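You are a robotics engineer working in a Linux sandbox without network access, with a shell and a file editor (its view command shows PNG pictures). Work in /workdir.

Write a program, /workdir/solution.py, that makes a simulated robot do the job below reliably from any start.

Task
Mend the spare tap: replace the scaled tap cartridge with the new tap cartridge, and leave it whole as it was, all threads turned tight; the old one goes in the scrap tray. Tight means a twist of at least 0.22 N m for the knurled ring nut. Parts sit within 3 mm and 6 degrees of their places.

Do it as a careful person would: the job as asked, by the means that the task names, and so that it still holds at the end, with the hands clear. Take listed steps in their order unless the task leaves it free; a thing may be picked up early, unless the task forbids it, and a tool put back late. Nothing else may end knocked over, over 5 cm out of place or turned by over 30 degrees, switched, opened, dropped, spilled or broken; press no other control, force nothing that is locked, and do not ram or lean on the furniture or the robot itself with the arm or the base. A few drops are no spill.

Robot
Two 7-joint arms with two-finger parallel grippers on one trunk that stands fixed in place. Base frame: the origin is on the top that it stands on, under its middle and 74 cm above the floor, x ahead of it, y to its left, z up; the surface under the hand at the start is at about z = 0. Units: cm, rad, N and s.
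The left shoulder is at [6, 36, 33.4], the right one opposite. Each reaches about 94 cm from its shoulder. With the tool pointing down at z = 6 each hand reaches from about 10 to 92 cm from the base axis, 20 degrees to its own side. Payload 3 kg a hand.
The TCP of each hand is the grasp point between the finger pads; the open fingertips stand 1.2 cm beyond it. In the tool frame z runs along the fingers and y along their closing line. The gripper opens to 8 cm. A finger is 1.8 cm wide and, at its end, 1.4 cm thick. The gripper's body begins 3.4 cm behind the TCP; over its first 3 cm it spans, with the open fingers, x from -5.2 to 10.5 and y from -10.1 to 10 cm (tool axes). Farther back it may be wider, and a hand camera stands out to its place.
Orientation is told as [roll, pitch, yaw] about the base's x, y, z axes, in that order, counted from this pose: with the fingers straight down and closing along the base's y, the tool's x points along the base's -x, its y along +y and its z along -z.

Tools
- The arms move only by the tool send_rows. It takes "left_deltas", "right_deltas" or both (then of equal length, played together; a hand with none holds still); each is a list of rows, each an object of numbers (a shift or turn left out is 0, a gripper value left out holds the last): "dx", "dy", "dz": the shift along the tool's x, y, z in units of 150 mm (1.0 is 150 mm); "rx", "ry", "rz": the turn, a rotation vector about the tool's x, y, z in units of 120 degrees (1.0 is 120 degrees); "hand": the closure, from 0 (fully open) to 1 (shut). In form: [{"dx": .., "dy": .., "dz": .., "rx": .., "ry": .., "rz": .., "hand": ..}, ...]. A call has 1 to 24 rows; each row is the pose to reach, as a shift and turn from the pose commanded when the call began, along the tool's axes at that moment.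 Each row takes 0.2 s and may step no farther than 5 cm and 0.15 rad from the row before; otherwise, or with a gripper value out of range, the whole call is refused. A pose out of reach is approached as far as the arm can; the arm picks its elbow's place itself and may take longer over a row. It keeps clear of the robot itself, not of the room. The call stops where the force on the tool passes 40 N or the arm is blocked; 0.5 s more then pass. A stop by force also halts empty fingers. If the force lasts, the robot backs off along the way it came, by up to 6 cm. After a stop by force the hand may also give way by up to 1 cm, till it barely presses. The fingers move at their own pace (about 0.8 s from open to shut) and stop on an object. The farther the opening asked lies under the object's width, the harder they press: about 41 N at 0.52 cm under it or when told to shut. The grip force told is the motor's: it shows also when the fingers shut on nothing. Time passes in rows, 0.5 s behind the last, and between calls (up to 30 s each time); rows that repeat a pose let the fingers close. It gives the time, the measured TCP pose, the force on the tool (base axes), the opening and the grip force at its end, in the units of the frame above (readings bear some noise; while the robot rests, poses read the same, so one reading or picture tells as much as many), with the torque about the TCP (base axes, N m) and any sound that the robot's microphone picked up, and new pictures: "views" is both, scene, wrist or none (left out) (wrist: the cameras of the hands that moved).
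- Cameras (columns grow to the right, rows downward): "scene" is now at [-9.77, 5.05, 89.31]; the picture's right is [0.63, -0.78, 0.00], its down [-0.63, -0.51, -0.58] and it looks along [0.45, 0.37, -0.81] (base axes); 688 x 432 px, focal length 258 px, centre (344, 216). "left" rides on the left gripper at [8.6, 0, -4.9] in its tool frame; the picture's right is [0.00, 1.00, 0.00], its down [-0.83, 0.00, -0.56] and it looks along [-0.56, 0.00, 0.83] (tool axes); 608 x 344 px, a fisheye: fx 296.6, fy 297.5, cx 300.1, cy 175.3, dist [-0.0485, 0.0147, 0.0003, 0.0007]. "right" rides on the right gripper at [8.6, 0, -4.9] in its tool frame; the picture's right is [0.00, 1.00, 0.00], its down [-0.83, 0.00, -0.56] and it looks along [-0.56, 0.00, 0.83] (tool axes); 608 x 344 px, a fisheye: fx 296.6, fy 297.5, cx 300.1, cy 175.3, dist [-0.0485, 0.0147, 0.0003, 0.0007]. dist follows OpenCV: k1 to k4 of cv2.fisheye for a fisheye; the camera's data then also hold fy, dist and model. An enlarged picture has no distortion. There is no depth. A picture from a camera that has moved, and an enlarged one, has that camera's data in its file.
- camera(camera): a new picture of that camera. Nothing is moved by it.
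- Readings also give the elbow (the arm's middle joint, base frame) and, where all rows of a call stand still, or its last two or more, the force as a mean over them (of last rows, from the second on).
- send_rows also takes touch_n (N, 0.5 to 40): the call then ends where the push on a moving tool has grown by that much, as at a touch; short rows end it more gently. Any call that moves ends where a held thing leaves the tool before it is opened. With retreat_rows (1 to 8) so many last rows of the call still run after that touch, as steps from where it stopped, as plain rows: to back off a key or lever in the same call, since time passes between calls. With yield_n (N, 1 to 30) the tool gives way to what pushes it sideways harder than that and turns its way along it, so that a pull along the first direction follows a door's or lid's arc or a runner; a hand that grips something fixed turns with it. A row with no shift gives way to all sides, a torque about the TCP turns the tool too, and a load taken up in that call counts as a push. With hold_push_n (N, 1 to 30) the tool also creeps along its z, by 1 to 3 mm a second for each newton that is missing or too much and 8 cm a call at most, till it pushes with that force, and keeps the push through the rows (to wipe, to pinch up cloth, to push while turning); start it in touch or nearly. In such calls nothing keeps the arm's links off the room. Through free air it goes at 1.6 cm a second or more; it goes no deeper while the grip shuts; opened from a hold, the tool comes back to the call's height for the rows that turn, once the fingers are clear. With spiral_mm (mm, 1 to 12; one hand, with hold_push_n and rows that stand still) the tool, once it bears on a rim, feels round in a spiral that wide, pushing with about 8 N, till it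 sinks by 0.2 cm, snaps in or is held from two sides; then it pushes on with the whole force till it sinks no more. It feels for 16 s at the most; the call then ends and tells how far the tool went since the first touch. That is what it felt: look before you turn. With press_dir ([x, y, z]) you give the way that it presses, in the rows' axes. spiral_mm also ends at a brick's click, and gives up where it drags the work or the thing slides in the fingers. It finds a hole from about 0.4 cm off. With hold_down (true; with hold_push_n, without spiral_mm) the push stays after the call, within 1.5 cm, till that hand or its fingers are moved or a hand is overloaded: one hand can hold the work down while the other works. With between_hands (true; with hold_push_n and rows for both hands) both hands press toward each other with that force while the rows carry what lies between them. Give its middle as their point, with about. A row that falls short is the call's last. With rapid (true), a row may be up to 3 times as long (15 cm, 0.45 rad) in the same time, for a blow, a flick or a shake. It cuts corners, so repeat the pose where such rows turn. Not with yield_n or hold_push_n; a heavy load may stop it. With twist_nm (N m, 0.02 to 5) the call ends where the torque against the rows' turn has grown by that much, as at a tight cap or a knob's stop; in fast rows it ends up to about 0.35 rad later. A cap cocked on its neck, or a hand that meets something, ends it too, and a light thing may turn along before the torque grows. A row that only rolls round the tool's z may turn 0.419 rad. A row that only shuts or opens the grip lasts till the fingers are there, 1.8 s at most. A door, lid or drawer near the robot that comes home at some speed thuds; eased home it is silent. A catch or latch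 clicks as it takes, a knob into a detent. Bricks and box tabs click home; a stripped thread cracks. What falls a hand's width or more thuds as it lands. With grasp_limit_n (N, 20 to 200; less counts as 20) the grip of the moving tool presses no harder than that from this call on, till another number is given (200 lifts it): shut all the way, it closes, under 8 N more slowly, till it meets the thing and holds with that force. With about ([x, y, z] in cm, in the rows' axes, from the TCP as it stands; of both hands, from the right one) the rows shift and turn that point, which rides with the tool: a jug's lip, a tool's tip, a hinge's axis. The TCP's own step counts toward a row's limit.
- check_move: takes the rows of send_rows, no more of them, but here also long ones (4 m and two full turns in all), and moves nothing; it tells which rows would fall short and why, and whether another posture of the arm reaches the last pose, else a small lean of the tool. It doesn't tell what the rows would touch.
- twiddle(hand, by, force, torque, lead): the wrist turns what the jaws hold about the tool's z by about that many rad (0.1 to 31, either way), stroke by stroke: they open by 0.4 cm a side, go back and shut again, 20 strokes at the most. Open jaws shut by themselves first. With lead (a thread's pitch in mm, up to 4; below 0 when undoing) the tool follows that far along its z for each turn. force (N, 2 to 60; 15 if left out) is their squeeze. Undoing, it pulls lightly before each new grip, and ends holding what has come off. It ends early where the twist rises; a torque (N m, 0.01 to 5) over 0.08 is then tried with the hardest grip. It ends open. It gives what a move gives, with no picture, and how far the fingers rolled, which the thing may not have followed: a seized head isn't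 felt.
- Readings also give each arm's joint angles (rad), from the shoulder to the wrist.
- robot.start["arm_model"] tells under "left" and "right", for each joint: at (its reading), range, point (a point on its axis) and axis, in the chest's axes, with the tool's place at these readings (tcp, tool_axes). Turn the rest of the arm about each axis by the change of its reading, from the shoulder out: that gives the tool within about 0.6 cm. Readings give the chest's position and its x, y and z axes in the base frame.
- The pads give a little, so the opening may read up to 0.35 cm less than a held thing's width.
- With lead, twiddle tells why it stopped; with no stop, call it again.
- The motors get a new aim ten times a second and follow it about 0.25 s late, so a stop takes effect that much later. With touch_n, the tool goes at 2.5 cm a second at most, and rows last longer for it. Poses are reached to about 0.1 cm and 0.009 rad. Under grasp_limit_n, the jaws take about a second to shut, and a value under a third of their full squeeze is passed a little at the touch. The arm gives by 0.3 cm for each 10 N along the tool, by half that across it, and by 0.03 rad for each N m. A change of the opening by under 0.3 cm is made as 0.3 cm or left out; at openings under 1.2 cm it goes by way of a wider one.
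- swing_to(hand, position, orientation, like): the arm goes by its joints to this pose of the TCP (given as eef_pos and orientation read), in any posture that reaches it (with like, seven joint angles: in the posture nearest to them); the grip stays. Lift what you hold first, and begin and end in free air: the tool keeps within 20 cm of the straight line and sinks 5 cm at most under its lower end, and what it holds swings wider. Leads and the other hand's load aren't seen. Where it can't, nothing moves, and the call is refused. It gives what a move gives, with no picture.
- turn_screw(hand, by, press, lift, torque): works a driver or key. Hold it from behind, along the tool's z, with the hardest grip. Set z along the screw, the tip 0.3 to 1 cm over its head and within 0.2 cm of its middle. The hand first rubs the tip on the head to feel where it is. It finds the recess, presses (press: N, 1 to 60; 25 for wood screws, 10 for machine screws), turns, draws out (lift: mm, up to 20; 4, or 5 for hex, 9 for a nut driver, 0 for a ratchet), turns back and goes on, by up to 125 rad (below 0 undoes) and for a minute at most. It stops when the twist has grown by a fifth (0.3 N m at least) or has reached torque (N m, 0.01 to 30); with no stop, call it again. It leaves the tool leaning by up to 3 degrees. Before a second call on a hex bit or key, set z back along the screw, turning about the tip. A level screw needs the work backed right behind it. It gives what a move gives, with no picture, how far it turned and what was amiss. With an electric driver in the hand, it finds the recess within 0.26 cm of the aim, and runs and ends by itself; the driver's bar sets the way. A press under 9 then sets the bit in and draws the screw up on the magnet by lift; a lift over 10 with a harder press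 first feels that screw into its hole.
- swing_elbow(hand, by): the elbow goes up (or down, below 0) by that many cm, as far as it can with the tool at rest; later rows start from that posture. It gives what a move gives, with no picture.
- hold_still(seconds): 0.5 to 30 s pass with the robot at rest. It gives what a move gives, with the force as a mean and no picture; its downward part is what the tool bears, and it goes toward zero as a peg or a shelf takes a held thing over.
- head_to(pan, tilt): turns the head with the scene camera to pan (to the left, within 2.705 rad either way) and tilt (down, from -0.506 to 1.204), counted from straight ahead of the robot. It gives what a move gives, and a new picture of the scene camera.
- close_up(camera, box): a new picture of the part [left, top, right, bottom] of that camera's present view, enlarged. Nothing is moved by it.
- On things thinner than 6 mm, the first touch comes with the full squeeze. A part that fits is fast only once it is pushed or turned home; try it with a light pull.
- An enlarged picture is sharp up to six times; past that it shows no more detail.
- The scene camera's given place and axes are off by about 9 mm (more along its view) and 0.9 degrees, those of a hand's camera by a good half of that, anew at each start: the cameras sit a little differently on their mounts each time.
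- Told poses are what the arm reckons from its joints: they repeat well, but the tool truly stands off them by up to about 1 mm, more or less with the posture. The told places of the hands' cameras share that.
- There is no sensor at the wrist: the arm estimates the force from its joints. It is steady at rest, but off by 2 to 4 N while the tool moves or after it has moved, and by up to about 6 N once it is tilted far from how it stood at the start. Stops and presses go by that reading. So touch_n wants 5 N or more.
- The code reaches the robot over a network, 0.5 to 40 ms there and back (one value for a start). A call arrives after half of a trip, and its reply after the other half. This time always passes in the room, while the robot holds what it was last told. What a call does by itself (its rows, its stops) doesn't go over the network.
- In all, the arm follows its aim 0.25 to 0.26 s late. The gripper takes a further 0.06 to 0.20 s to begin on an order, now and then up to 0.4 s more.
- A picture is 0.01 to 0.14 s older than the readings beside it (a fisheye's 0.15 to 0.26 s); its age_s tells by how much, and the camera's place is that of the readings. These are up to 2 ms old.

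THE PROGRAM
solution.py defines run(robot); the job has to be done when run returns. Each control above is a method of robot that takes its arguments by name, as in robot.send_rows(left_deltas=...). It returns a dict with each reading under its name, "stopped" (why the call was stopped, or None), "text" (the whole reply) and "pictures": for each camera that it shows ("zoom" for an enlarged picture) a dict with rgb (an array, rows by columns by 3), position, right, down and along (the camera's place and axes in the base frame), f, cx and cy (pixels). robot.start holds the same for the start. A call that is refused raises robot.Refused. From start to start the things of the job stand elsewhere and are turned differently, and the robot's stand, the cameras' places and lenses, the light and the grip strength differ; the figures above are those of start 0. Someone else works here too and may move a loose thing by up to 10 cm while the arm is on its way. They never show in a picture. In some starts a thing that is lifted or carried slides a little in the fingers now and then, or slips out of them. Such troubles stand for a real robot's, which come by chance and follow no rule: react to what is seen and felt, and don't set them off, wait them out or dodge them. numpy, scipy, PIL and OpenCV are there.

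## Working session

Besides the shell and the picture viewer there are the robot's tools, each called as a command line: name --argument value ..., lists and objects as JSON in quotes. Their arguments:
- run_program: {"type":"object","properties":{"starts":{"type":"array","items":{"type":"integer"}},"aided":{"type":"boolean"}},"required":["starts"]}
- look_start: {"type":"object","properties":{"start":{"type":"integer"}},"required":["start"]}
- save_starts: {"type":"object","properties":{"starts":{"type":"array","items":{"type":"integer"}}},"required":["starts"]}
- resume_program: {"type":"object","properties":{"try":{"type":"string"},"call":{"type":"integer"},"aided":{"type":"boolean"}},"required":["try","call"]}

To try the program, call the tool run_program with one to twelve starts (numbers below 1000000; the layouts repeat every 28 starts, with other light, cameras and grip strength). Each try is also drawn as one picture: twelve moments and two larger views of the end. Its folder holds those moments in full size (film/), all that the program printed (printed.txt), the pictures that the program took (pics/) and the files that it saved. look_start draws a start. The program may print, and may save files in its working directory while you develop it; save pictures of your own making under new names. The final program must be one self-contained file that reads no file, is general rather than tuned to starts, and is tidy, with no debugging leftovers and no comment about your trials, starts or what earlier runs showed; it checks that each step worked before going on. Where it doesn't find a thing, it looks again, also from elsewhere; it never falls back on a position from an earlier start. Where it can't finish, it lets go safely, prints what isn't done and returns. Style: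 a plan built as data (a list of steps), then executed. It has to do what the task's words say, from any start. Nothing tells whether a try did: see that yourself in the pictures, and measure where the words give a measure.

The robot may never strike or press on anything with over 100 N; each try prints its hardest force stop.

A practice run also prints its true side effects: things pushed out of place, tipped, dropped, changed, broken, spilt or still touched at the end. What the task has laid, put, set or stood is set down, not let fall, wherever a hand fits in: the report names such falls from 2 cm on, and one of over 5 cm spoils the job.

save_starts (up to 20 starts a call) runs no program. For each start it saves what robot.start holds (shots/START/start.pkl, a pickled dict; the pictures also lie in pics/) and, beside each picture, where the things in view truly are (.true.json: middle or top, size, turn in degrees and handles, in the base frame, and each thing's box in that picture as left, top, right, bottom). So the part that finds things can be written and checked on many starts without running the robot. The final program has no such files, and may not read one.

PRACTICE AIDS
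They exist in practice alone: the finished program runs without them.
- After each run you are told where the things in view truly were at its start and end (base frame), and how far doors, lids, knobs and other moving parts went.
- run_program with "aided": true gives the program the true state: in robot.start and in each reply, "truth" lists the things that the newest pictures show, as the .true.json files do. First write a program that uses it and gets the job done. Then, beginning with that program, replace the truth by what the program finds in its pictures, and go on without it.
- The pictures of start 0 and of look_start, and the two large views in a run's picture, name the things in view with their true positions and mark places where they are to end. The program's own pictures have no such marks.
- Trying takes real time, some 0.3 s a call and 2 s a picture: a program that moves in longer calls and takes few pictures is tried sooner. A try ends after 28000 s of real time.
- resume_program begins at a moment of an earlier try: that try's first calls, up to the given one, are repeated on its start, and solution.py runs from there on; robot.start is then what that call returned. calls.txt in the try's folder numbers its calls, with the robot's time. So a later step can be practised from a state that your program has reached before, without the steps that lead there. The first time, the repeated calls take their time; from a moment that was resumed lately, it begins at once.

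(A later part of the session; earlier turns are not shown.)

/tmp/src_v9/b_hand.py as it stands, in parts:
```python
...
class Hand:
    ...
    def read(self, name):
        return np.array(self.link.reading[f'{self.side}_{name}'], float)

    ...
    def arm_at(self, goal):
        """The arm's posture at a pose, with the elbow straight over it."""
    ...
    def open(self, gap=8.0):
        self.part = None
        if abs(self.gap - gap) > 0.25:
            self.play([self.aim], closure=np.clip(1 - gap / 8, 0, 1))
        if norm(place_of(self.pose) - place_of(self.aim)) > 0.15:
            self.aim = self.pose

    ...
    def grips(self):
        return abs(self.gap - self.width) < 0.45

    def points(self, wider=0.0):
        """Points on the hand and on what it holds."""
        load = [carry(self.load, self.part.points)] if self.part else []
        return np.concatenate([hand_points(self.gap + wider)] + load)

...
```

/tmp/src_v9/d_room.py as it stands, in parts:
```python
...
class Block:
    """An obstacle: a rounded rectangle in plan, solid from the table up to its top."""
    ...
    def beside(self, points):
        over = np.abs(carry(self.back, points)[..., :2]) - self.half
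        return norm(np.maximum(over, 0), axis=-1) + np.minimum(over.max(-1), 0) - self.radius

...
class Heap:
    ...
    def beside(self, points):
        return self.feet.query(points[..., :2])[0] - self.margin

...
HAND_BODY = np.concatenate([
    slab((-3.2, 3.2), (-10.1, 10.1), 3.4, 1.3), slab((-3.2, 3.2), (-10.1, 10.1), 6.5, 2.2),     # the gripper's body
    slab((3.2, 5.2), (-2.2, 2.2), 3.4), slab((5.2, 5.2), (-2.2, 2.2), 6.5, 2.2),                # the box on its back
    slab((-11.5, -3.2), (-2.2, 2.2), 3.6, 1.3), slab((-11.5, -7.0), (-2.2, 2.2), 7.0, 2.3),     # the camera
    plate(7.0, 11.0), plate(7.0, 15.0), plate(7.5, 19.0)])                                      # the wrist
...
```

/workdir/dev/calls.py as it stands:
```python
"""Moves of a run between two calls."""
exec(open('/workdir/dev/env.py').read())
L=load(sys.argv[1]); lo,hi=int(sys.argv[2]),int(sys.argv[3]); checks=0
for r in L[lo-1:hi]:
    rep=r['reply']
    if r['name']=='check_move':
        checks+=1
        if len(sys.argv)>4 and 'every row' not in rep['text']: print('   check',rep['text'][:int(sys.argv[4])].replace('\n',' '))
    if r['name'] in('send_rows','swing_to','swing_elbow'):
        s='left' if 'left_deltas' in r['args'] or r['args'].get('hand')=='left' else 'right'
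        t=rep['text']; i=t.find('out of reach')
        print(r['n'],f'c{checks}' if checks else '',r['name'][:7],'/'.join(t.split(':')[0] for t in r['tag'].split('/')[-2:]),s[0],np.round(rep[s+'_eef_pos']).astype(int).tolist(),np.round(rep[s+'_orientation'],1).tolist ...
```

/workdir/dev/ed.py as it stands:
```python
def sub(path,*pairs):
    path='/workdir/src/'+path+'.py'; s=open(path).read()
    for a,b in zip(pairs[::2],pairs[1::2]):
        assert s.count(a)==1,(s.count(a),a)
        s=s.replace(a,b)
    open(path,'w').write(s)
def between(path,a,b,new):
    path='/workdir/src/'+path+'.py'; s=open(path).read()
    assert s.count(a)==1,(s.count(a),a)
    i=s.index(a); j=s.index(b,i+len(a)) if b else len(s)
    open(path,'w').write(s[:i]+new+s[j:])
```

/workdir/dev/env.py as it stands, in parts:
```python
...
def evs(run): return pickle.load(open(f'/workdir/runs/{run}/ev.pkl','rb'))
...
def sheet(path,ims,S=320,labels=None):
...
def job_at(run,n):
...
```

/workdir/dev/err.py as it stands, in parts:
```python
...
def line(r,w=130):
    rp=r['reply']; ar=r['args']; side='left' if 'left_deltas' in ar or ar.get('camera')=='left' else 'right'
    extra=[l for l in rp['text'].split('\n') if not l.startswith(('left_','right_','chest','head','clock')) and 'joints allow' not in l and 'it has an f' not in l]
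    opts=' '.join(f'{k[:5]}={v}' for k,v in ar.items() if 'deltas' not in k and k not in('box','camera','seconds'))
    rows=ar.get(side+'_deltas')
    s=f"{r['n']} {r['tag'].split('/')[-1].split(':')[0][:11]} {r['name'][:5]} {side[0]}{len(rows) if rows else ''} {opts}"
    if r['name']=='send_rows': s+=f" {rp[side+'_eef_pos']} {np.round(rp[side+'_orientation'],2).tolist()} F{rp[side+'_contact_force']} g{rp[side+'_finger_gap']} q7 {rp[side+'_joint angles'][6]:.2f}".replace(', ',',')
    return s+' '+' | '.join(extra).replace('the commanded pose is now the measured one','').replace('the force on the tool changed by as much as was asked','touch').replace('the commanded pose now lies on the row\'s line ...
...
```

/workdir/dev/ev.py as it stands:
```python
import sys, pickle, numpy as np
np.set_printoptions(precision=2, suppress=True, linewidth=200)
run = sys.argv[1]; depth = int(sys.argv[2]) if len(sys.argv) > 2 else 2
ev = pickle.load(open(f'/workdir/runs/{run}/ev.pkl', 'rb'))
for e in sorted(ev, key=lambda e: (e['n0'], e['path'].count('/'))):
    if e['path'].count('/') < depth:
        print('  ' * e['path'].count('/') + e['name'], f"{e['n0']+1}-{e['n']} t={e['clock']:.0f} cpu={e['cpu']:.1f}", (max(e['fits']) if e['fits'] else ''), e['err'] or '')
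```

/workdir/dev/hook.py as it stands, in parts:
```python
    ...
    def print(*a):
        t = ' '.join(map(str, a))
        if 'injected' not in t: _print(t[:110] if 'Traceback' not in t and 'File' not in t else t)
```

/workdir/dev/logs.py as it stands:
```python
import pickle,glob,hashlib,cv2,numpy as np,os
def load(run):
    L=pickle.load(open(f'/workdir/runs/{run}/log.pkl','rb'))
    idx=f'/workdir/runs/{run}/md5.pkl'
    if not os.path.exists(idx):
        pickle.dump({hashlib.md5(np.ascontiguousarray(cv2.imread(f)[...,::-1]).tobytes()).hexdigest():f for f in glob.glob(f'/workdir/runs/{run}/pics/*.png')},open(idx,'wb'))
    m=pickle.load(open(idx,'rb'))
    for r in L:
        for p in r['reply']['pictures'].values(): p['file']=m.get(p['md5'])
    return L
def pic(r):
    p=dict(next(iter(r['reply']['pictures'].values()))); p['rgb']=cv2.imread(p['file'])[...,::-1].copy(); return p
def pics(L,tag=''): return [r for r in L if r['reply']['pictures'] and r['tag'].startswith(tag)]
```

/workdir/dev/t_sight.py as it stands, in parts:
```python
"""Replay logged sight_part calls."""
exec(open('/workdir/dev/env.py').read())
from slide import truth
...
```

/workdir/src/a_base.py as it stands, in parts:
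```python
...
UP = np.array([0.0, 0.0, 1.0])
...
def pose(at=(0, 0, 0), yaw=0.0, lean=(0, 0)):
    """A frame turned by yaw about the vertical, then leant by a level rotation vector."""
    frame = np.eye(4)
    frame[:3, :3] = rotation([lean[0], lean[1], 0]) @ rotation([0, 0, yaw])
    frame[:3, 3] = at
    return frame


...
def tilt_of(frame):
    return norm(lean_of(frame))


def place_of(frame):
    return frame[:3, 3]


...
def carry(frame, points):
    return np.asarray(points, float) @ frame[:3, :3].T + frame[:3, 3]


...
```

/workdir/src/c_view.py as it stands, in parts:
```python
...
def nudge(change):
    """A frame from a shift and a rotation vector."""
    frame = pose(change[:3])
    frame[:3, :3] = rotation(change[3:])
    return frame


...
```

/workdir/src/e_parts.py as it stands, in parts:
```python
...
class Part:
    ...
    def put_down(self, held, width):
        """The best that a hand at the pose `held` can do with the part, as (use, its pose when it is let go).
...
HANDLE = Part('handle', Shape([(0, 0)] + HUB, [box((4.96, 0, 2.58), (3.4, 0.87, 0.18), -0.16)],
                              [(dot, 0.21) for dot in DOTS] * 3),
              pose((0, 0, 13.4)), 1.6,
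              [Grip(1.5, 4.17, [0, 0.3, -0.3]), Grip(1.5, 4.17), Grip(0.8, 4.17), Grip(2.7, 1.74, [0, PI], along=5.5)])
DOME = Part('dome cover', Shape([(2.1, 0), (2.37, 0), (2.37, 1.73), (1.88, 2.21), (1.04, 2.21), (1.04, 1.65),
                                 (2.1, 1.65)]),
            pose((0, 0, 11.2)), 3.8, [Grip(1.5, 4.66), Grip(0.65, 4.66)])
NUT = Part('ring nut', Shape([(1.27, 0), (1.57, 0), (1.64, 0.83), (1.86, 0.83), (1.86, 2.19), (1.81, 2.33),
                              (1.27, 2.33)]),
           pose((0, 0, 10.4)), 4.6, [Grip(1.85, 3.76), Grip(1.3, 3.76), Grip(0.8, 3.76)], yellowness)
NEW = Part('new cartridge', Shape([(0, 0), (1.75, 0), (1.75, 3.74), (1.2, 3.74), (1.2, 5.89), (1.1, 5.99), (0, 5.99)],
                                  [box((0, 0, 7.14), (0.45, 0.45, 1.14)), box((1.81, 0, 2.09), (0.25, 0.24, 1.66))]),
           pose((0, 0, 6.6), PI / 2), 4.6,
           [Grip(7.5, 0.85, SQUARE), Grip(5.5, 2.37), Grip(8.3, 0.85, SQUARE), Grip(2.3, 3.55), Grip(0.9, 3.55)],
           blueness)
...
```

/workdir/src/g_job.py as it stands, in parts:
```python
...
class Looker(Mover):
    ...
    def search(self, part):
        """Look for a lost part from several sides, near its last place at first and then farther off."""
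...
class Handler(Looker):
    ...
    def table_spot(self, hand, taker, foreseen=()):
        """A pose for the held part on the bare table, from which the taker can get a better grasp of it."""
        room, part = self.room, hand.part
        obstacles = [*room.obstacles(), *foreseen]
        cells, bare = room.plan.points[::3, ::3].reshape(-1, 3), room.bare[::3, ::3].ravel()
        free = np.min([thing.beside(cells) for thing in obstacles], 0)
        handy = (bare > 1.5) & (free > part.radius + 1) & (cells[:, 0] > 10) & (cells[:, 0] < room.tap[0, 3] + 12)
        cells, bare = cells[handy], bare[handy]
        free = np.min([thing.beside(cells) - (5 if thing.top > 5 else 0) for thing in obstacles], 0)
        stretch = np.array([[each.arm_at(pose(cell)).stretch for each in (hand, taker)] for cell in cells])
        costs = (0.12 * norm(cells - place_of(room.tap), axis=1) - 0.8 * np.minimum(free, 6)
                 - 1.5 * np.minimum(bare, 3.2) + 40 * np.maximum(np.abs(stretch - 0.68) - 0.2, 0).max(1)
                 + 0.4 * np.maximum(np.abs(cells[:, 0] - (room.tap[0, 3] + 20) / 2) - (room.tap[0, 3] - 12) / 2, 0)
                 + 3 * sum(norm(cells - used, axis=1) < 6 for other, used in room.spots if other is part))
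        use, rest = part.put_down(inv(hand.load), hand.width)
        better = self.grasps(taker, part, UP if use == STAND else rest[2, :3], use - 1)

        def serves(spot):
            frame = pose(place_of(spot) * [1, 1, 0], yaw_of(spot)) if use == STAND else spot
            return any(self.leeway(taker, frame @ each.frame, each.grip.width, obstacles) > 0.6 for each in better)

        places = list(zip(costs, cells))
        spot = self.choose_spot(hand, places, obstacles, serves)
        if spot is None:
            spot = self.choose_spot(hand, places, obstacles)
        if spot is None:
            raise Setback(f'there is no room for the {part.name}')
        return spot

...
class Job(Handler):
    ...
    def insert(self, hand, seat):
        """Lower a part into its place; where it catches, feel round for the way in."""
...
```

View /workdir/runs/037_start107/film.png

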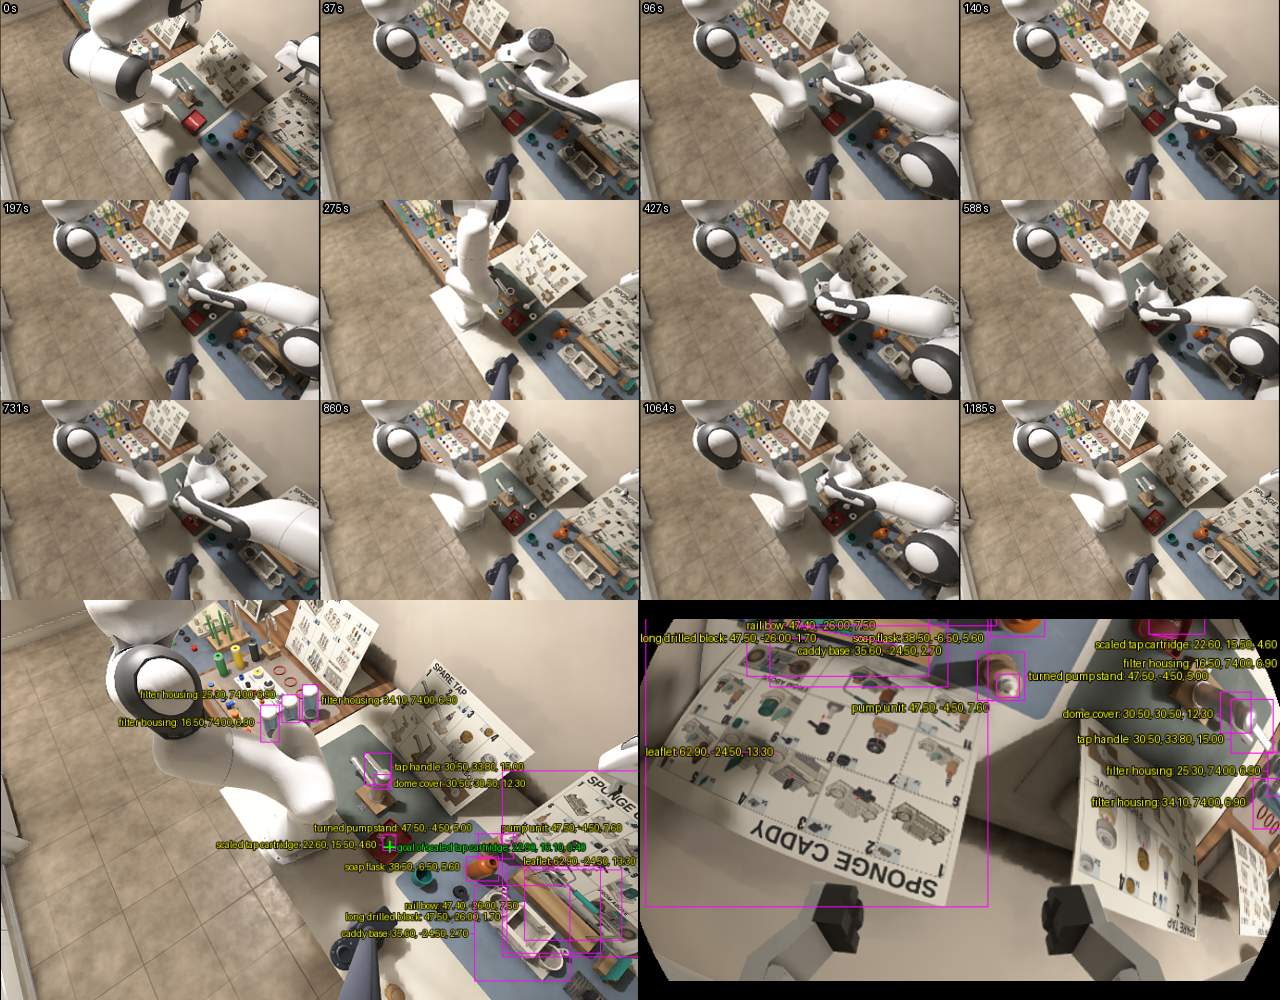

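```bash
cd /workdir; python dev/why.py "037_start100:239:new cartridge" "037_start100:276:new cartridge" "037_start100:385:new cartridge" "037_start100:420:new cartridge" "037_start100:470:new cartridge"; python dev/ev.py 037_start100 4 | awk '/mount:new/{f=1} f' | grep -v "pick.* \([0-9]*\)-.*cpu=0.[0-9]  *$" | head -50 | cut -c1-150;  python dev/calls.py 037_start100 340 440 170 | cut -c1-230 | awk '!(/check/ && seen[substr($0,40,70)]++)' | head -60
```

```text
037_start100 239 new cartridge [29.02 33.85  1.5 ] yaw 168 tilt 1.54 {'handle': [34.0, 12.0, -0.0], 'dome cover': [28.0, 18.0, 0.0], 'ring nut': [39.0, 8.0, 0.0], 'scaled cartridge': [19.0, 10.0, 0.0]}
   right 1 {'table': 148, 'suits': 8} -9
   right 2 {'table': 791, 'suits': 35, 'o3': 10, 'o2': 48} -0.02
   right 3 {'table': 16} -9
   left 1 {'table': 148, 'o3': 7, 'o2': 1} -0.04
   left 2 {'table': 791, 'o3': 10, 'suits': 78, 'o2': 5} -0.03
   left 3 {'table': 16} -9
037_start100 276 new cartridge [26.64 28.84  1.6 ] yaw -175 tilt 1.57 {'handle': [34.0, 12.0, -0.0], 'dome cover': [28.0, 18.0, 0.0], 'ring nut': [39.0, 8.0, 0.0], 'scaled cartridge': [19.0, 10.0, 0.0]}
   right 1 {'table': 129, 'suits': 5, 'o2': 1} -2.12
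   right 2 {'table': 825, 'suits': 16, 'o2': 73} -1.76
   right 3 {'table': 21} -9
   left 1 {'table': 129, 'o2': 1, 'o0': 4, 'suits': 1} -0.27
   left 2 {'table': 825, 'suits': 87, 'o2': 2} -0.85
   left 3 {'table': 21} -9
037_start100 385 new cartridge [18.24 29.42  1.39] yaw 61 tilt 1.53 {'handle': [34.0, 12.0, -0.0], 'dome cover': [28.0, 18.0, 0.0], 'ring nut': [39.0, 8.0, 0.0], 'scaled cartridge': [19.0, 10.0, 0.0]}
   right 1 {'table': 149, 'suits': 19} -9
   right 2 {'table': 762, 'suits': 20, 'o6': 44, 'o7': 50} -0.61
   right 3 {'table': 16} -9
   left 1 {'table': 149, 'suits': 14, 'o14': 3, 'o6': 1, 'o17': 1} 0.01
   left 2 {'table': 762, 'suits': 114} -9
   left 3 {'table': 16} -9
037_start100 420 new cartridge [13.37 27.14  1.69] yaw -100 tilt 1.55 {'handle': [34.0, 12.0, -0.0], 'dome cover': [28.0, 18.0, 0.0], 'ring nut': [39.0, 8.0, 0.0], 'scaled cartridge': [19.0, 10.0, 0.0]}
   right 1 {'table': 136, 'suits': 13} -9
   right 2 {'table': 760, 'o7': 95, 'suits': 22, 'o6': 14} -0.84
   right 3 {'table': 16} -9
   left 1 {'table': 136, 'suits': 10, 'o6': 1, 'o17': 2} 0.07
   left 2 {'table': 760, 'suits': 131} -9
   left 3 {'table': 16} -9
037_start100 470 new cartridge [ 8.23 25.43  1.7 ] yaw -68 tilt 1.59 {'handle': [34.0, 12.0, -0.0], 'dome cover': [28.0, 18.0, 0.0], 'ring nut': [39.0, 8.0, 0.0], 'scaled cartridge': [19.0, 10.0, 0.0]}
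   right 1 {'table': 137, 'suits': 7} -9
   right 2 {'table': 768, 'suits': 12, 'o6': 25, 'ok': 1, 'o7': 68} 0.3
   right 3 {'table': 26} -9
   left 1 {'table': 137, 'suits': 5, 'ok': 1, 'o9': 1} 0.46
   left 2 {'table': 768, 'suits': 106} -9
   left 3 {'table': 26} -9
mount:new cartridge 174-220 t=278 cpu=20.7 0.56 Setback('the new cartridge left the fingers')
  hold:right:new cartridge 174-216 t=274 cpu=20.2 0.56 
    take:new cartridge 174-189 t=241 cpu=9.9 0.5 
      pick:right:new cartridge 176-189 t=241 cpu=9.8 0.5 
    set_aside:right:right 190-202 t=253 cpu=4.0 0.56 
      sight_load:right 190-191 t=242 cpu=0.3 0.55 
      table_spot:right:right 192-192 t=242 cpu=0.2  
      travel:right 193-194 t=243 cpu=0.0  
      set_down:right 195-202 t=253 cpu=3.4 0.56 
    take:new cartridge 203-216 t=274 cpu=6.2 0.52 
      pick:right:new cartridge 203-216 t=274 cpu=6.2 0.52 
  sight_load:right 217-218 t=275 cpu=0.3 0.55 
  travel:right 219-220 t=278 cpu=0.2  Setback('the new cartridge left the fingers')
come_free 221-224 t=286 cpu=0.0  
mount:new cartridge 225-362 t=549 cpu=128.3 0.56 Setback('the new cartridge left the fingers')
  hold:right:new cartridge 225-362 t=549 cpu=128.3 0.56 Setback('the new cartridge left the fingers')
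    take:new cartridge 225-313 t=484 cpu=100.9 0.56 
      search:new cartridge 225-234 t=294 cpu=16.4 0.47 
      inspect:new cartridge 235-239 t=315 cpu=2.7 0.56 
      drag_free:new cartridge 240-254 t=348 cpu=9.9  
      search:new cartridge 255-270 t=365 cpu=26.3 0.48 
      inspect:new cartridge 271-276 t=396 cpu=3.2 0.42 
      drag_free:new cartridge 277-285 t=427 cpu=6.4  
      search:new cartridge 286-300 t=439 cpu=24.6 0.45 
      pick:right:new cartridge 301-313 t=484 cpu=6.7 0.48 
    set_aside:right:right 314-339 t=508 cpu=19.1 0.45 
      sight_load:right 314-315 t=485 cpu=0.3 0.44 
      table_spot:right:right 316-316 t=485 cpu=1.4  
      travel:right 317-318 t=488 cpu=0.0  
      set_down:right 319-339 t=508 cpu=17.3 0.45 
    take:new cartridge 340-357 t=544 cpu=5.6 0.43 
      pick:right:new cartridge 344-357 t=544 cpu=4.8 0.43 
    set_aside:right:right 358-362 t=549 cpu=2.7 0.47 Setback('the new cartridge left the fingers')
      sight_load:right 358-359 t=545 cpu=0.2 0.47 
      table_spot:right:right 360-360 t=545 cpu=2.4  
      travel:right 361-362 t=549 cpu=0.1  Setback('the new cartridge left the fingers')
come_free 363-366 t=557 cpu=0.0  
mount:new cartridge 367-468 t=721 cpu=63.3 0.47 Setback('no hand can get at the new cartridge')
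  hold:right:new cartridge 367-468 t=721 cpu=63.3 0.47 Setback('no hand can get at the new cartridge')
    take:new cartridge 367-468 t=721 cpu=63.3 0.47 Setback('no hand can get at the new cartridge')
      search:new cartridge 367-382 t=573 cpu=18.8 0.46 
      inspect:new cartridge 383-390 t=601 cpu=2.7 0.44 
      drag_free:new cartridge 391-402 t=626 cpu=4.8  
      search:new cartridge 403-417 t=643 cpu=8.0 0.47 
      inspect:new cartridge 418-425 t=662 cpu=2.5 0.4 
      drag_free:new cartridge 426-452 t=690 cpu=6.3  
      search:new cartridge 453-464 t=701 cpu=15.3 0.43 
come_free 469-470 t=725 cpu=0.0  
mount:new cartridge 471-702 t=849 cpu=50.1 0.49 Setback('no hand can get at the new cartridge')
  hold:right:new cartridge 471-702 t=849 cpu=50.1 0.49 Setback('no hand can get at the new cartridge')
   check right hand would fall short: row 8, 9, 10 (row 8: the arm would meet the robot's body; short by 5.6 cm and 0.0 rad; no clear posture reaches the last pose from here; it d
   check right hand would fall short: row 6, 7, 8, 9 (row 6: the arm would meet the other arm; short by 0.6 cm and 0.0 rad; no clear posture reaches the last pose from here; it do
   check right hand would fall short: row 8, 9, 10 (row 8: the arm would meet the robot's body; short by 5.5 cm and 0.0 rad; no clear posture reaches the last pose from here; it d
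346 c6 send_ro approach/travel r [18, 22, 10] [0.0, 0.0, 1.4] e [14, -15, 57] q [1.1, 0.5, 0.2, 2.1, -0.2, 0.6, 0.1]  
349  send_ro pick/grip r [18, 22, 10] [0.0, 0.0, 1.4] e [14, -15, 57] q [1.1, 0.5, 0.2, 2.1, -0.2, 0.6, 0.1]  
350  send_ro pick/grip r [18, 22, 10] [-0.0, 0.0, 1.4] e [14, -15, 57] q [1.1, 0.5, 0.2, 2.1, -0.2, 0.6, 0.1]  
351  send_ro pick/grip r [18, 22, 4] [-0.0, 0.0, 1.4] e [14, -12, 55] q [1.2, 0.6, 0.2, 2.0, -0.2, 0.5, 0.2]  
354  send_ro pick/grip r [18, 22, 4] [-0.0, 0.0, 1.4] e [14, -12, 55] q [1.2, 0.6, 0.2, 2.0, -0.2, 0.5, 0.2]  
355  send_ro pick/grip r [18, 22, 2] [-0.0, 0.0, 1.4] e [14, -11, 53] q [1.2, 0.7, 0.2, 2.0, -0.2, 0.5, 0.2]  
356  send_ro pick/grip r [18, 22, 2] [-0.0, 0.0, 1.4] e [14, -11, 53] q [1.2, 0.7, 0.2, 2.0, -0.2, 0.5, 0.2]  
357  send_ro take/pick r [18, 22, 4] [0.0, 0.0, 1.4] e [14, -12, 54] q [1.2, 0.6, 0.2, 2.0, -0.2, 0.5, 0.2]  
362 c2 send_ro set_aside/travel r [18, 22, 22] [0.0, -0.0, 1.4] e [11, -21, 62] q [1.1, 0.3, 0.3, 2.0, -0.1, 0.8, 0.1] stopped in row 5 (right hand): the held thing left the tool; the commanded pose  
365  send_ro come_free r [18, 22, 22] [0.0, -0.0, 1.4] e [11, -21, 62] q [1.1, 0.3, 0.3, 2.0, -0.1, 0.9, 0.1]  
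366  send_ro come_free r [18, 22, 30] [0.0, -0.0, 1.4] e [10, -24, 63] q [1.1, 0.2, 0.3, 2.0, -0.1, 1.0, 0.0]  
369 c2 send_ro search/travel r [19, 20, 26] [0.0, 0.3, 2.1] e [11, -20, 62] q [1.1, 0.3, 0.3, 1.8, -0.3, 1.3, -0.5]  
374 c2 send_ro search/travel r [26, 26, 25] [0.0, 0.0, -2.6] e [17, -19, 59] q [0.8, 0.4, 0.5, 1.7, -0.3, 1.0, -2.2]  
379 c2 send_ro search/travel r [18, 23, 28] [0.2, 0.1, 0.9] e [12, -22, 62] q [1.0, 0.2, 0.3, 1.9, 0.2, 1.1, 0.4]  
380  send_ro search/travel r [16, 22, 26] [0.0, 0.3, 0.0] e [11, -22, 62] q [1.1, 0.2, 0.3, 2.0, 0.3, 1.0, 1.2]  
   check right hand would fall short: row 2, 3, 4, 5, 6 (row 2: the arm would meet the other arm; short by 0.4 cm and 0.175 rad; another posture of the arm reaches the last pose)
387 c4 send_ro inspect/travel r [34, 7, 26] [0.0, -0.0, 2.9] e [11, -29, 65] q [0.7, 0.0, 0.3, 2.3, 0.0, 0.9, -1.9]  
388  send_ro inspect/travel r [20, 27, 14] [-0.0, 0.0, 3.1] e [14, -14, 57] q [1.1, 0.5, 0.3, 1.9, -0.2, 0.8, -1.7]  
   check right hand would fall short: row 2, 3, 4 (row 2: the arm would meet the robot's body; short by 5.0 cm and 0.0 rad; another posture of the arm reaches the last pose)
   check right hand would fall short: row 3, 4, 5 (row 3: the arm would meet the robot's body; short by 5.0 cm and 0.0 rad; another posture of the arm reaches the last pose)
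   check right hand would fall short: row 2, 3 (row 2: the arm would meet the robot's body; short by 4.9 cm and 0.0 rad; another posture of the arm reaches the last pose)
   check right hand would fall short: row 3, 4 (row 3: the arm would meet the robot's body; short by 4.9 cm and 0.0 rad; another posture of the arm reaches the last pose)
397 c6 send_ro drag_free/travel r [18, 28, 11] [-0.0, -0.3, 2.6] e [16, -13, 55] q [1.0, 0.6, 0.3, 1.9, 0.2, 0.6, -1.4]  
398  send_ro take/drag_free r [18, 28, 11] [-0.0, -0.3, 2.6] e [16, -14, 55] q [1.0, 0.6, 0.3, 1.9, 0.2, 0.6, -1.4]  
399  send_ro take/drag_free r [18, 28, 5] [-0.0, -0.3, 2.6] e [17, -11, 52] q [1.0, 0.7, 0.3, 1.9, 0.1, 0.5, -1.4] stopped in row 23 (right hand): the force on the tool changed by as much as was  
400  send_ro take/drag_free r [13, 22, 1] [-0.0, -0.3, 2.6] e [36, -22, 35] q [0.2, 1.4, 1.2, 2.0, -1.5, 0.9, -0.5]  
401  send_ro take/drag_free r [13, 22, 10] [-0.0, -0.3, 2.6] e [36, -24, 38] q [0.1, 1.4, 1.3, 2.1, -1.3, 1.0, -0.5]  
402  send_ro take/drag_free r [13, 22, 9] [-0.0, -0.3, 2.6] e [36, -24, 38] q [0.1, 1.4, 1.3, 2.1, -1.3, 1.0, -0.5]  
404 c1 swing_e search/travel r [13, 22, 10] [-0.0, -0.3, 2.6] e [26, -19, 53] q [0.4, 0.8, 0.9, 2.1, -0.6, 0.5, -0.9]  
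406 c1 send_ro search/travel r [26, 25, 25] [0.0, -0.0, 2.6] e [23, -21, 57] q [0.4, 0.6, 1.0, 1.8, -0.5, 1.1, -1.0]  
409  swing_e withdraw/travel r [26, 25, 25] [0.0, -0.0, 2.6] e [16, -19, 60] q [0.9, 0.4, 0.4, 1.8, -0.2, 1.0, -1.2]  w 1
411 c1 send_ro withdraw/travel r [50, -10, 42] [0.0, -0.0, 0.4] e [8, -34, 66] q [0.4, -0.2, 0.1, 2.0, 0.0, 1.3, 0.1]  
413 c1 swing_e calibrate_on_tap/travel l [30, 66, 50] [-0.0, 0.0, 0.0] e [-5, 34, 64] q [-0.5, -0.6, -0.3, 2.2, -0.2, 1.5, -0.7]  w 1
415 c1 send_ro calibrate_on_tap/travel l [35, 25, 24] [0.0, 0.3, -1.0] e [-2, 34, 65] q [0.1, -0.5, 0.3, 2.8, -0.0, 1.1, -0.6]  
419 c1 send_ro withdraw/travel l [30, 66, 50] [-0.0, -0.0, 0.0] e [-5, 34, 64] q [-0.4, -0.6, -0.3, 2.2, -0.2, 1.5, -0.7]  
420  swing_t engage/withdraw l [30, 66, 50] [0.0, 0.0, 0.0] e [-12, 49, 57] q [0.4, -0.9, -0.8, 2.1, -0.6, 1.8, -0.3]  
423 c2 send_ro inspect/travel r [13, 22, 14] [0.0, -0.0, 2.1] e [13, -18, 59] q [1.0, 0.4, 0.4, 2.1, -0.3, 0.7, -0.5]  
   check right hand would fall short: row 2, 3, 4, 5, 6 (row 2: the arm would meet the other arm; short by 2.0 cm and 0.314 rad; another posture of the arm reaches the last pose)
   check right hand would fall short: row 3, 4, 5, 6, 7 (row 3: the arm would meet the other arm; short by 0.8 cm and 0.0 rad; another posture of the arm reaches the last pose)
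   check right hand would fall short: row 3, 4, 5, 6 (row 3: the arm would meet the robot's body; short by 5.1 cm and 0.0 rad; another posture of the arm reaches the last pose)
   check right hand would fall short: row 2, 3, 4, 5, 6 (row 2: the arm would meet the other arm; short by 1.5 cm and 0.209 rad; another posture of the arm reaches the last pose)
   check right hand would fall short: row 4, 5, 6, 7 (row 4: the arm would meet the robot's body; short by 5.8 cm and 0.0 rad; no clear posture reaches the last pose from here; it
   check right hand would fall short: row 5, 6, 7, 8 (row 5: the arm would meet the robot's body; short by 5.8 cm and 0.0 rad; no clear posture reaches the last pose from here; it
   check right hand would fall short: row 4, 5, 6 (row 4: the arm would meet the robot's body; short by 5.1 cm and 0.0 rad; another posture of the arm reaches the last pose)
   check right hand would fall short: row 5, 6, 7 (row 5: the arm would meet the robot's body; short by 5.1 cm and 0.0 rad; another posture of the arm reaches the last pose)
```

```bash
cd /workdir; python - <<'E'
exec(open('/workdir/dev/env.py').read())
L=load('037_start107')
for n in (411,414,415): print(L[n-1]['reply']['text'][:900].replace('\n',' | '),'\n')
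E
grep -n "DRAG" -B12 -A5 dev/*hook* | head -50
```

```text
clock: 556.7 | left_eef_pos: [30.08, 65.98, 49.97] | left_orientation: [0.0, -0.004, -0.003] | left_contact_force: [-0.6, 1.1, 1.0] | left_wrist_torque: [-0.16, 0.12, -0.07] | left_finger_gap: 4.3 | left_gripper_force: 0.2 | left_joint angles: [0.346, -0.918, -0.759, 2.126, -0.586, 1.738, -0.293] | left_elbow: [-12.31, 48.61, 57.4] | right_eef_pos: [21.34, 32.29, 4.96] | right_orientation: [0.0, -0.002, 2.356] | right_contact_force: [1.9, -1.1, 1.1] | right_wrist_torque: [0.21, 0.34, 0.33] | right_finger_gap: 5.4 | right_gripper_force: 0.1 | right_joint angles: [1.023, 0.895, 0.394, 1.538, -0.431, 0.794, -0.768] | right_elbow: [18.68, -9.2, 47.21] | right joints allow a turn about the tool's z of: [0.0, -1.047] | chest position: [-0.01, -0.01, 33.4] | chest axes: [[1.0, 0.0, 0.0], [0.0, 1.0, 0.0], [0.0, 0.0, 1.0]] | head pan, tilt: [0.941, 1.093] 

clock: 558.7 | left_eef_pos: [30.08, 65.98, 49.97] | left_orientation: [0.0, -0.004, -0.003] | left_contact_force: [-0.5, 1.2, 0.7] | left_wrist_torque: [-0.17, 0.14, -0.07] | left_finger_gap: 4.3 | left_gripper_force: 0.0 | left_joint angles: [0.346, -0.918, -0.759, 2.126, -0.586, 1.738, -0.293] | left_elbow: [-12.31, 48.61, 57.4] | right_eef_pos: [21.44, 32.23, 5.08] | right_orientation: [-0.002, 0.007, 2.356] | right_contact_force: [1.2, -0.9, 0.5] | right_wrist_torque: [-0.06, 0.23, 0.01] | right_finger_gap: 5.4 | right_gripper_force: 0.0 | right_joint angles: [1.026, 0.892, 0.389, 1.538, -0.435, 0.801, -0.764] | right_elbow: [18.6, -9.19, 47.31] | right joints allow a turn about the tool's z of: [0.0, -1.047] | chest position: [-0.01, -0.01, 33.4] | chest axes: [[1.0, 0.0, 0.0], [0.0, 1.0, 0.0], [0.0, 0.0, 1.0]] | head pan, tilt: [0.941, 1.093] 

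clock: 560.9 | left_eef_pos: [30.09, 65.97, 49.97] | left_orientation: [0.0, -0.004, -0.003] | left_contact_force: [-0.6, 1.0, 0.9] | left_wrist_torque: [-0.16, 0.18, -0.07] | left_finger_gap: 4.3 | left_gripper_force: 0.1 | left_joint angles: [0.346, -0.918, -0.759, 2.126, -0.586, 1.738, -0.293] | left_elbow: [-12.31, 48.61, 57.4] | right_eef_pos: [21.26, 32.38, 2.7] | right_orientation: [-0.014, 0.009, 2.356] | right_contact_force: [0.2, -2.8, -1.5] | right_wrist_torque: [0.29, 0.12, 0.03] | right_finger_gap: 5.4 | right_gripper_force: 0.1 | right_joint angles: [1.045, 0.937, 0.37, 1.522, -0.456, 0.761, -0.747] | right_elbow: [18.5, -8.5, 45.91] | right joints allow a turn about the tool's z of: [0.0, 0.0] | chest position: [-0.01, -0.01, 33.4] | chest axes: [[1.0, 0.0, 0.0], [0.0, 1.0, 0.0], [0.0, 0.0, 1.0]] | head pan, tilt: [0.941, 1.093] | stops so far: 1, the hardest at 40 N | stopped in row 7 (right hand): the force on the 

68-        else:
69-            poses = hand.route(way, 2.0); hand.play(poses[:max(1, int(rng.uniform(0.1, 1) * len(poses)))][::1])
70-        hand.part = None; hand.open(min(hand.gap + 1.5, 8)); hand.shut(); self.link.call('hold_still', seconds=1.0)
71-        print('INJ', mode, part.name[:6], len(LOG), '->', _truth(part))
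72-        hand.part = part; CUR['fresh'] = True
73-        raise Setback('injected')
74-    return _travel(self, hand, goal)
75-_take, _drag = Job.take, Job.drag_free
76-def _dragged(self, part):
77-    before = _truth(part); n = len(LOG); _drag(self, part)
78-    rows = [r for r in LOG[n:] if 'hold_push_n' in r['args']]
79-    d = [np.round(15 * np.linalg.norm([list(r['args'].values())[0][-1][k] for k in ('dx', 'dy', 'dz')]), 1) for r in rows]
80:    print('DRAG', part.name[:6], n, before, '->', _truth(part), d)
81-def _forced(self, part, choices):
82-    if CUR.pop('fresh', None) and 'drag' in INJECT:
83-        self.search(part); self.inspect(part); self.drag_free(part)
84-    return _take(self, part, choices)
85-Job.drag_free = _dragged
```

```bash
cd /workdir; cat > dev/contacts.py <<'E'
"""Hand poses at which check_move met the robot itself, and poses that passed."""
exec(open('/workdir/dev/env.py').read())
import glob,os,multiprocessing as mp
FL=np.array([-1.,1,-1])
def work(run):
    try: L=load(run)
    except Exception: return []
    out=[]
    for r in L:
        if r['name']!='check_move' or not r['state']: continue
        side='left' if 'left_deltas' in r['args'] else 'right'; aim=r['state']['hands'][side]['aim']
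        other=r['state']['hands']['left' if side=='right' else 'right']['aim']
        P=[aim]+[aim@nudge(np.r_[np.array([w['dx'],w['dy'],w['dz']])*FL*15,np.array([w['rx'],w['ry'],w['rz']])*FL*np.radians(120)]) for w in r['args'][side+'_deltas']]
        t=r['reply']['text']; m=re.search(r'\(row (\d+): (.*?); short by ([\d.]+) cm and ([\d.]+) rad',t)
        if 'every row' in t: out+=[(side,'ok',p,run,r['n']) for p in P[1:]]
        elif m:
            k=int(m[1]); d=place_of(P[k-1])-place_of(P[k]); c=pose(d/max(norm(d),1e-6)*min(float(m[3]),norm(d)))@P[k]
            out+=[(side,'ok',p,run,r['n']) for p in P[1:k]]
            if float(m[4])<0.02: out.append((side,m[2],c,run,r['n']))
    return out
if __name__=='__main__':
    runs=sorted(os.path.basename(p) for p in glob.glob('/workdir/runs/03[1-7]*'))
    with mp.Pool(2) as p: out=sum(p.map(work,runs,1),[])
    pickle.dump(out,open('/tmp/contacts.pkl','wb'))
    import collections; print(collections.Counter((o[0],o[1][:50]) for o in out))
E
time python dev/contacts.py
```

```text
Counter({('right', 'ok'): 28006, ('left', 'ok'): 2412, ('right', "the arm would meet the robot's body"): 1059, ('right', 'the arm would meet the other arm'): 649, ('left', "the arm would meet the robot's body"): 33, ('right', 'the arm is stretched'): 1})
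real	0m6.966s
user	0m12.238s
sys	0m0.222s
```

```bash
cd /workdir; cat > dev/contacts2.py <<'E'
exec(open('/workdir/dev/env.py').read())
C=[o for o in pickle.load(open('/tmp/contacts.pkl','rb')) if o[0]=='right']
ims=[]
for mode in('hand','base'):
  for lo,hi in((0,6),(6,12),(12,20),(20,34)):
    im=np.full((320,320,3),255,np.uint8); k=5 if mode=='hand' else 4.5
    tf=(lambda x,y:(int(160+k*x),int(160-k*y))) if mode=='hand' else (lambda x,y:(int(70+k*x),int(250-k*y)))
    if mode=='hand':
        for p in HAND_BODY: cv2.circle(im,tf(*p[:2]),1,(200,200,200),-1)
        for r in(10,20): cv2.circle(im,tf(0,0),int(r*k),(220,220,220),1)
    else:
        for c,r in(((6,36),9),((-5,0),6.5)): cv2.circle(im,tf(*c),int(r*k),(0,0,0),1)
        for g in range(0,60,10): cv2.line(im,tf(g,-20),tf(g,60),(230,230,230)); cv2.line(im,tf(-20,g),tf(60,g),(230,230,230))
    for kind,col in(('ok',(0,180,0)),('other',(255,100,0)),('body',(0,0,255))):
        for o in C:
            f=o[2]
            if kind in o[1] and lo<=f[2,3]<hi and (tilt_of(f)<0.25 or mode=='base'):
                q=carry(inv(f),[6,36,f[2,3]+4]) if mode=='hand' else place_of(f)
                cv2.circle(im,tf(*q[:2]),1 if kind=='ok' else 2,col,-1)
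    ims.append(im)
sheet('/workdir/pics/c.png',ims,320)
E
python dev/contacts2.py
```

```text
(no output)
```

View /workdir/pics/c.png

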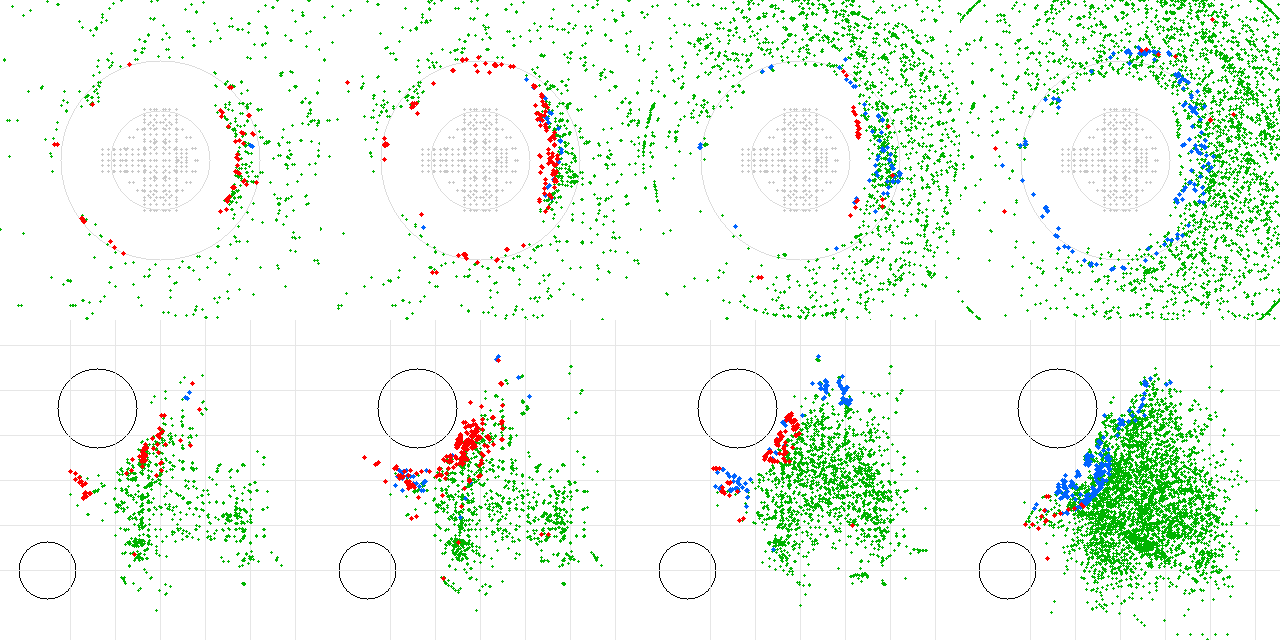

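```bash
cd /workdir; cat > dev/contacts3.py <<'E'
exec(open('/workdir/dev/env.py').read())
C=pickle.load(open('/tmp/contacts.pkl','rb'))
bins=np.arange(6,14.1,0.5); print(bins)
for side,base in(('right',(6,36)),('left',(6,36)),('right',(-5,0))):
  print(side,base)
  for lo,hi in((0,6),(6,12),(12,20),(20,34)):
    for kind in('ok','other','body'):
        S=[o for o in C if o[0]==side and kind in o[1] and lo<=o[2][2,3]<hi]
        d=[]
        for o in S:
            p=carry(o[2],HAND_BODY); p=p[p[:,2]<40]
            d.append(norm(p[:,:2]-base,axis=1).min())
        h=np.histogram(d,np.r_[0,bins,99])[0]
        if h[:-1].sum(): print('  ',lo,kind.ljust(5),h)
E
python dev/contacts3.py
```

```text
[ 6.   6.5  7.   7.5  8.   8.5  9.   9.5 10.  10.5 11.  11.5 12.  12.5 13.  13.5 14. ]
right (6, 36)
   0 ok    [   0    0    1    1    5   34   35   68   82  142   87   94   59   47   40   64   25 1234]
   0 other [0 0 0 0 0 2 2 0 0 0 0 0 0 0 0 0 0 0]
   0 body  [ 0  0  0  2  8  9 14 22 32 18  3  2  4  6  0  0  1  2]
   6 ok    [   0    0    2   23   45   67  124  414  166  186  130  119  161   67   51   79   35 1932]
   6 other [ 0  0  0  0  2  0 10  9  9 11  3  0  0  0  0  0  0  0]
   6 body  [  0   0   4  33  58  68 109 350  75  30  13   1   0   0   0   0   2   8]
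   12 ok    [   1    0    1   14   32   78  153  106  112  152  123  139  184  136   92  119   92 4192]
   12 other [  0   0   2  11  10 143  14  14  11  29  13  42   1   0   0   0   0   1]
   12 body  [ 0  0  6 41 42 59  0  4  6  2  0  2  1  1  0  0  0  4]
   20 ok    [   14     5    41   129   166   215   191   406   155   154   170   179   281   192   204   206   191 10712]
   20 other [ 8  0  1  9 27 33 37 21 11 19 25 33 53 17 13  3  0  0]
   20 body  [0 0 0 0 0 0 0 0 0 0 0 0 2 1 3 3 0 8]
left (6, 36)
   0 ok    [ 0  0  0  1  3  2  2  0  0  2  2  3  4  3  2  2  1 77]
   0 body  [0 0 0 0 0 2 1 0 0 0 0 0 0 0 0 0 0 3]
   6 ok    [  0   0   0   2   4   4   3   0   0   4   1   6   5  10   3   9   2 241]
   6 body  [0 0 0 0 0 0 0 0 0 0 0 0 0 0 0 0 1 7]
   12 ok    [  0   0   0   0   0   0   0   0   0   0   1  30   8  12   8  10   1 209]
   12 body  [0 0 0 3 5 0 2 0 1 0 0 0 0 0 0 0 0 0]
   20 ok    [  7   3  11   9  12  12   6  10   6  10   5  13   8  22   2  24   8 822]
   20 body  [6 0 2 0 0 0 0 0 0 0 0 0 0 0 0 0 0 0]
right (-5, 0)
   0 ok    [   1    1    2    6    3   10   29   35   22   37   36   32   22   26   55   48   46 1607]
   0 body  [ 0  1  1  5  2  2  4  1  3  1  2  0  0  2  2  0  0 97]
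   6 ok    [   0    2    7    9    8   22   31   54   29   43   55   35   27   45   59   63   67 3045]
   6 other [ 0  0  0  0  0  0  0  2  4  5  3  3  1  2  1  3  0 20]
   6 body  [  0   0   2   0   0   3   6   9   8   8  10  11   5   0   0   2   2 685]
   12 ok    [   1    5    0    6   16   19   26   17   14   30   20   27   29   29   48   36   43 5360]
   12 other [  0   0   0   1   1   0   3   1   7  10   5   5   2   1   1   1   0 253]
   12 body  [  0   0   0   1   2   1   3   1   0   4   2   3   1   0   0   0   0 150]
   20 ok    [  104    23    25    45    31    36    67   121    88    55    94    90    99    83    86    92   114 12358]
   20 other [ 21   0   9   0   0   2   2   8   5   7   3  16  26  13   9   4   8 177]
   20 body  [9 0 1 3 0 1 1 0 1 1 0 0 0 0 0 0 0 0]
```

```bash
cd /workdir; cat > dev/t_spots.py <<'E'
"""Where handle, dome and nut would be parked, for each layout."""
exec(open('/workdir/dev/env.py').read())
import glob,os
runs={}
for p in sorted(glob.glob('/workdir/runs/03[1-7]*')):
    if '034' not in p and '033' not in p: runs[int(p.split('start')[1])%28]=os.path.basename(p)
ims=[]
for lay,run in sorted(runs.items()):
    L=load(run); ev=evs(run)
    e=next(e for e in ev if e['name'].startswith('table_spot')); job=job_at(run,e['n0']); room=job.room; hand=job.right; spots=[]
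    for part in(HANDLE,DOME,NUT):
        if part is not HANDLE: hand.part=part; hand.width=part.grips[0].width; hand.load=pose(-UP*part.grips[0].height); room.mounted.remove(part)
        s=job.table_spot(hand,hand,[Block(room.tray,(0,0),3.0,8.8)]); room.loose[part]=s; spots.append(s)
    im=np.full((185,185,3),255,np.uint8); k=2.6; tf=lambda x,y:(int(30+k*x),int(150-k*y))
    P=room.plan.points.reshape(-1,3)
    for p in P[(room.bare.ravel()<1.5)]: cv2.circle(im,tf(*p[:2]),1,(225,225,225),-1)
    for c in room.clutter:
        for p in c.feet.data[::3]: cv2.circle(im,tf(*p),1,(120,120,120),-1)
    for c,r in(((6,36),9),((-5,0),6.5),(place_of(room.tap)[:2],2.4)): cv2.circle(im,tf(*c),int(r*k),(0,0,0),1)
    cv2.polylines(im,[np.array([tf(*q[:2]) for q in carry(room.tray,[(6.75,5,0),(-6.75,5,0),(-6.75,-5,0),(6.75,-5,0)])])],True,(0,0,255))
    for part,col in((HANDLE,(0,150,0)),(DOME,(200,0,200)),(NUT,(0,160,220)),(NEW,(255,0,0))):
        for q in carry(room.loose[part],part.points[::5]): cv2.circle(im,tf(*q[:2]),1,col,-1)
    cv2.putText(im,str(lay),(2,12),0,0.45,(0,0,0)); cv2.rectangle(im,(0,0),(184,184),(0,0,0)); ims.append(im)
sheet(sys.argv[1],ims,185)
E
time python dev/t_spots.py pics/spots0.png
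```

```text
real	0m28.036s
user	0m27.965s
sys	0m0.172s
```

View /workdir/pics/spots0.png

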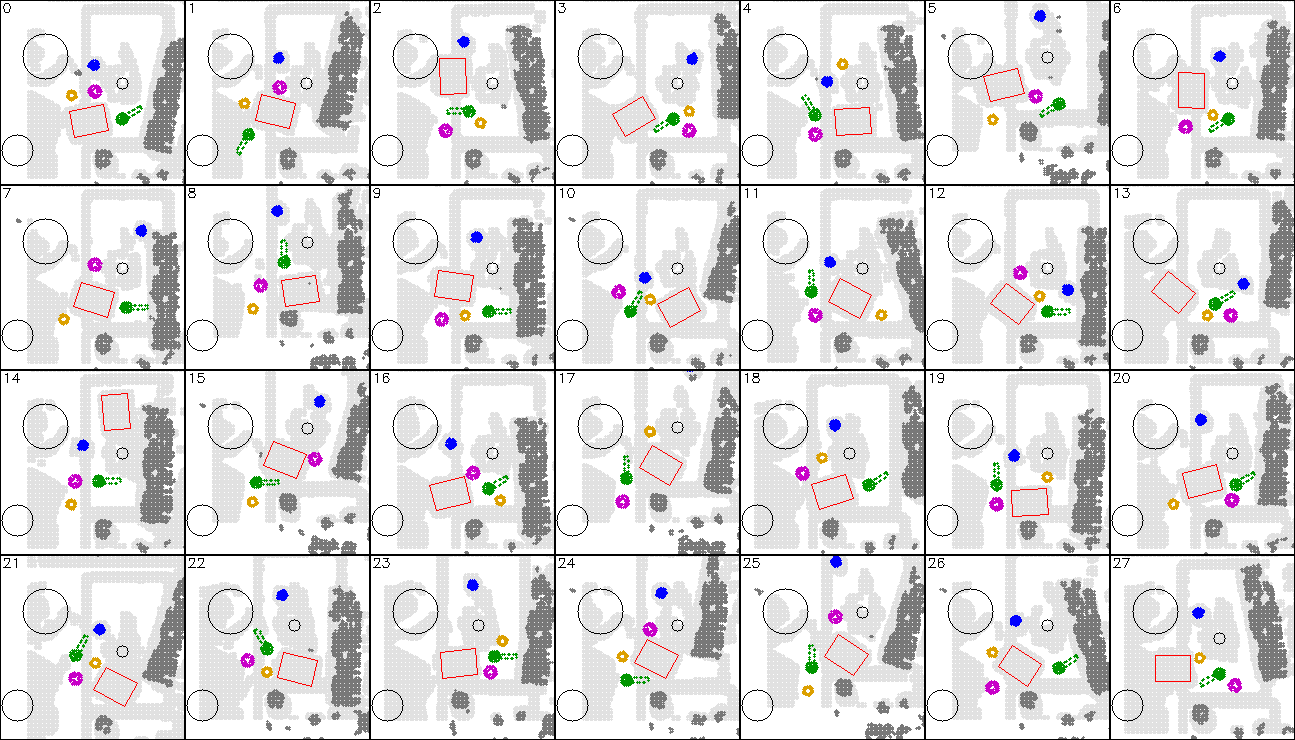

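```bash
cd /workdir; python - <<'E'
import sys; sys.path.insert(0,'dev')
from ed import *
between('g_job',"        free = np.min([thing.beside(cells) - (5 if","        use, rest = part.put_down(inv(hand.load), hand.width)\n        better",
'''        free = np.min([thing.beside(cells) - (5 if thing.top > 5 else 0) for thing in obstacles], 0)
        stretch = np.array([[each.arm_at(pose(cell)).stretch for each in (hand, taker)] for cell in cells])
        awkward = 40 * np.maximum(np.abs(stretch - 0.68) - 0.2, 0).max(1)
        aside = 0.4 * np.maximum(np.abs(cells[:, 0] - (room.tap[0, 3] + 20) / 2) - (room.tap[0, 3] - 12) / 2, 0)
        cramped = 0.3 * np.maximum(29 - norm(cells[:, :2] - self.left.shoulder, axis=1), 0)
        tried = 3 * sum(norm(cells - spot, axis=1) < 6 for other, spot in room.spots if other is part)
        costs = (0.1 * norm(cells - place_of(room.tap), axis=1) + awkward + aside + cramped + tried
                 - 0.8 * np.minimum(free, 6) - 1.5 * np.minimum(bare, 3.2))
''')
E
python dev/t_spots.py pics/spots1.png
```

```text
(no output)
```

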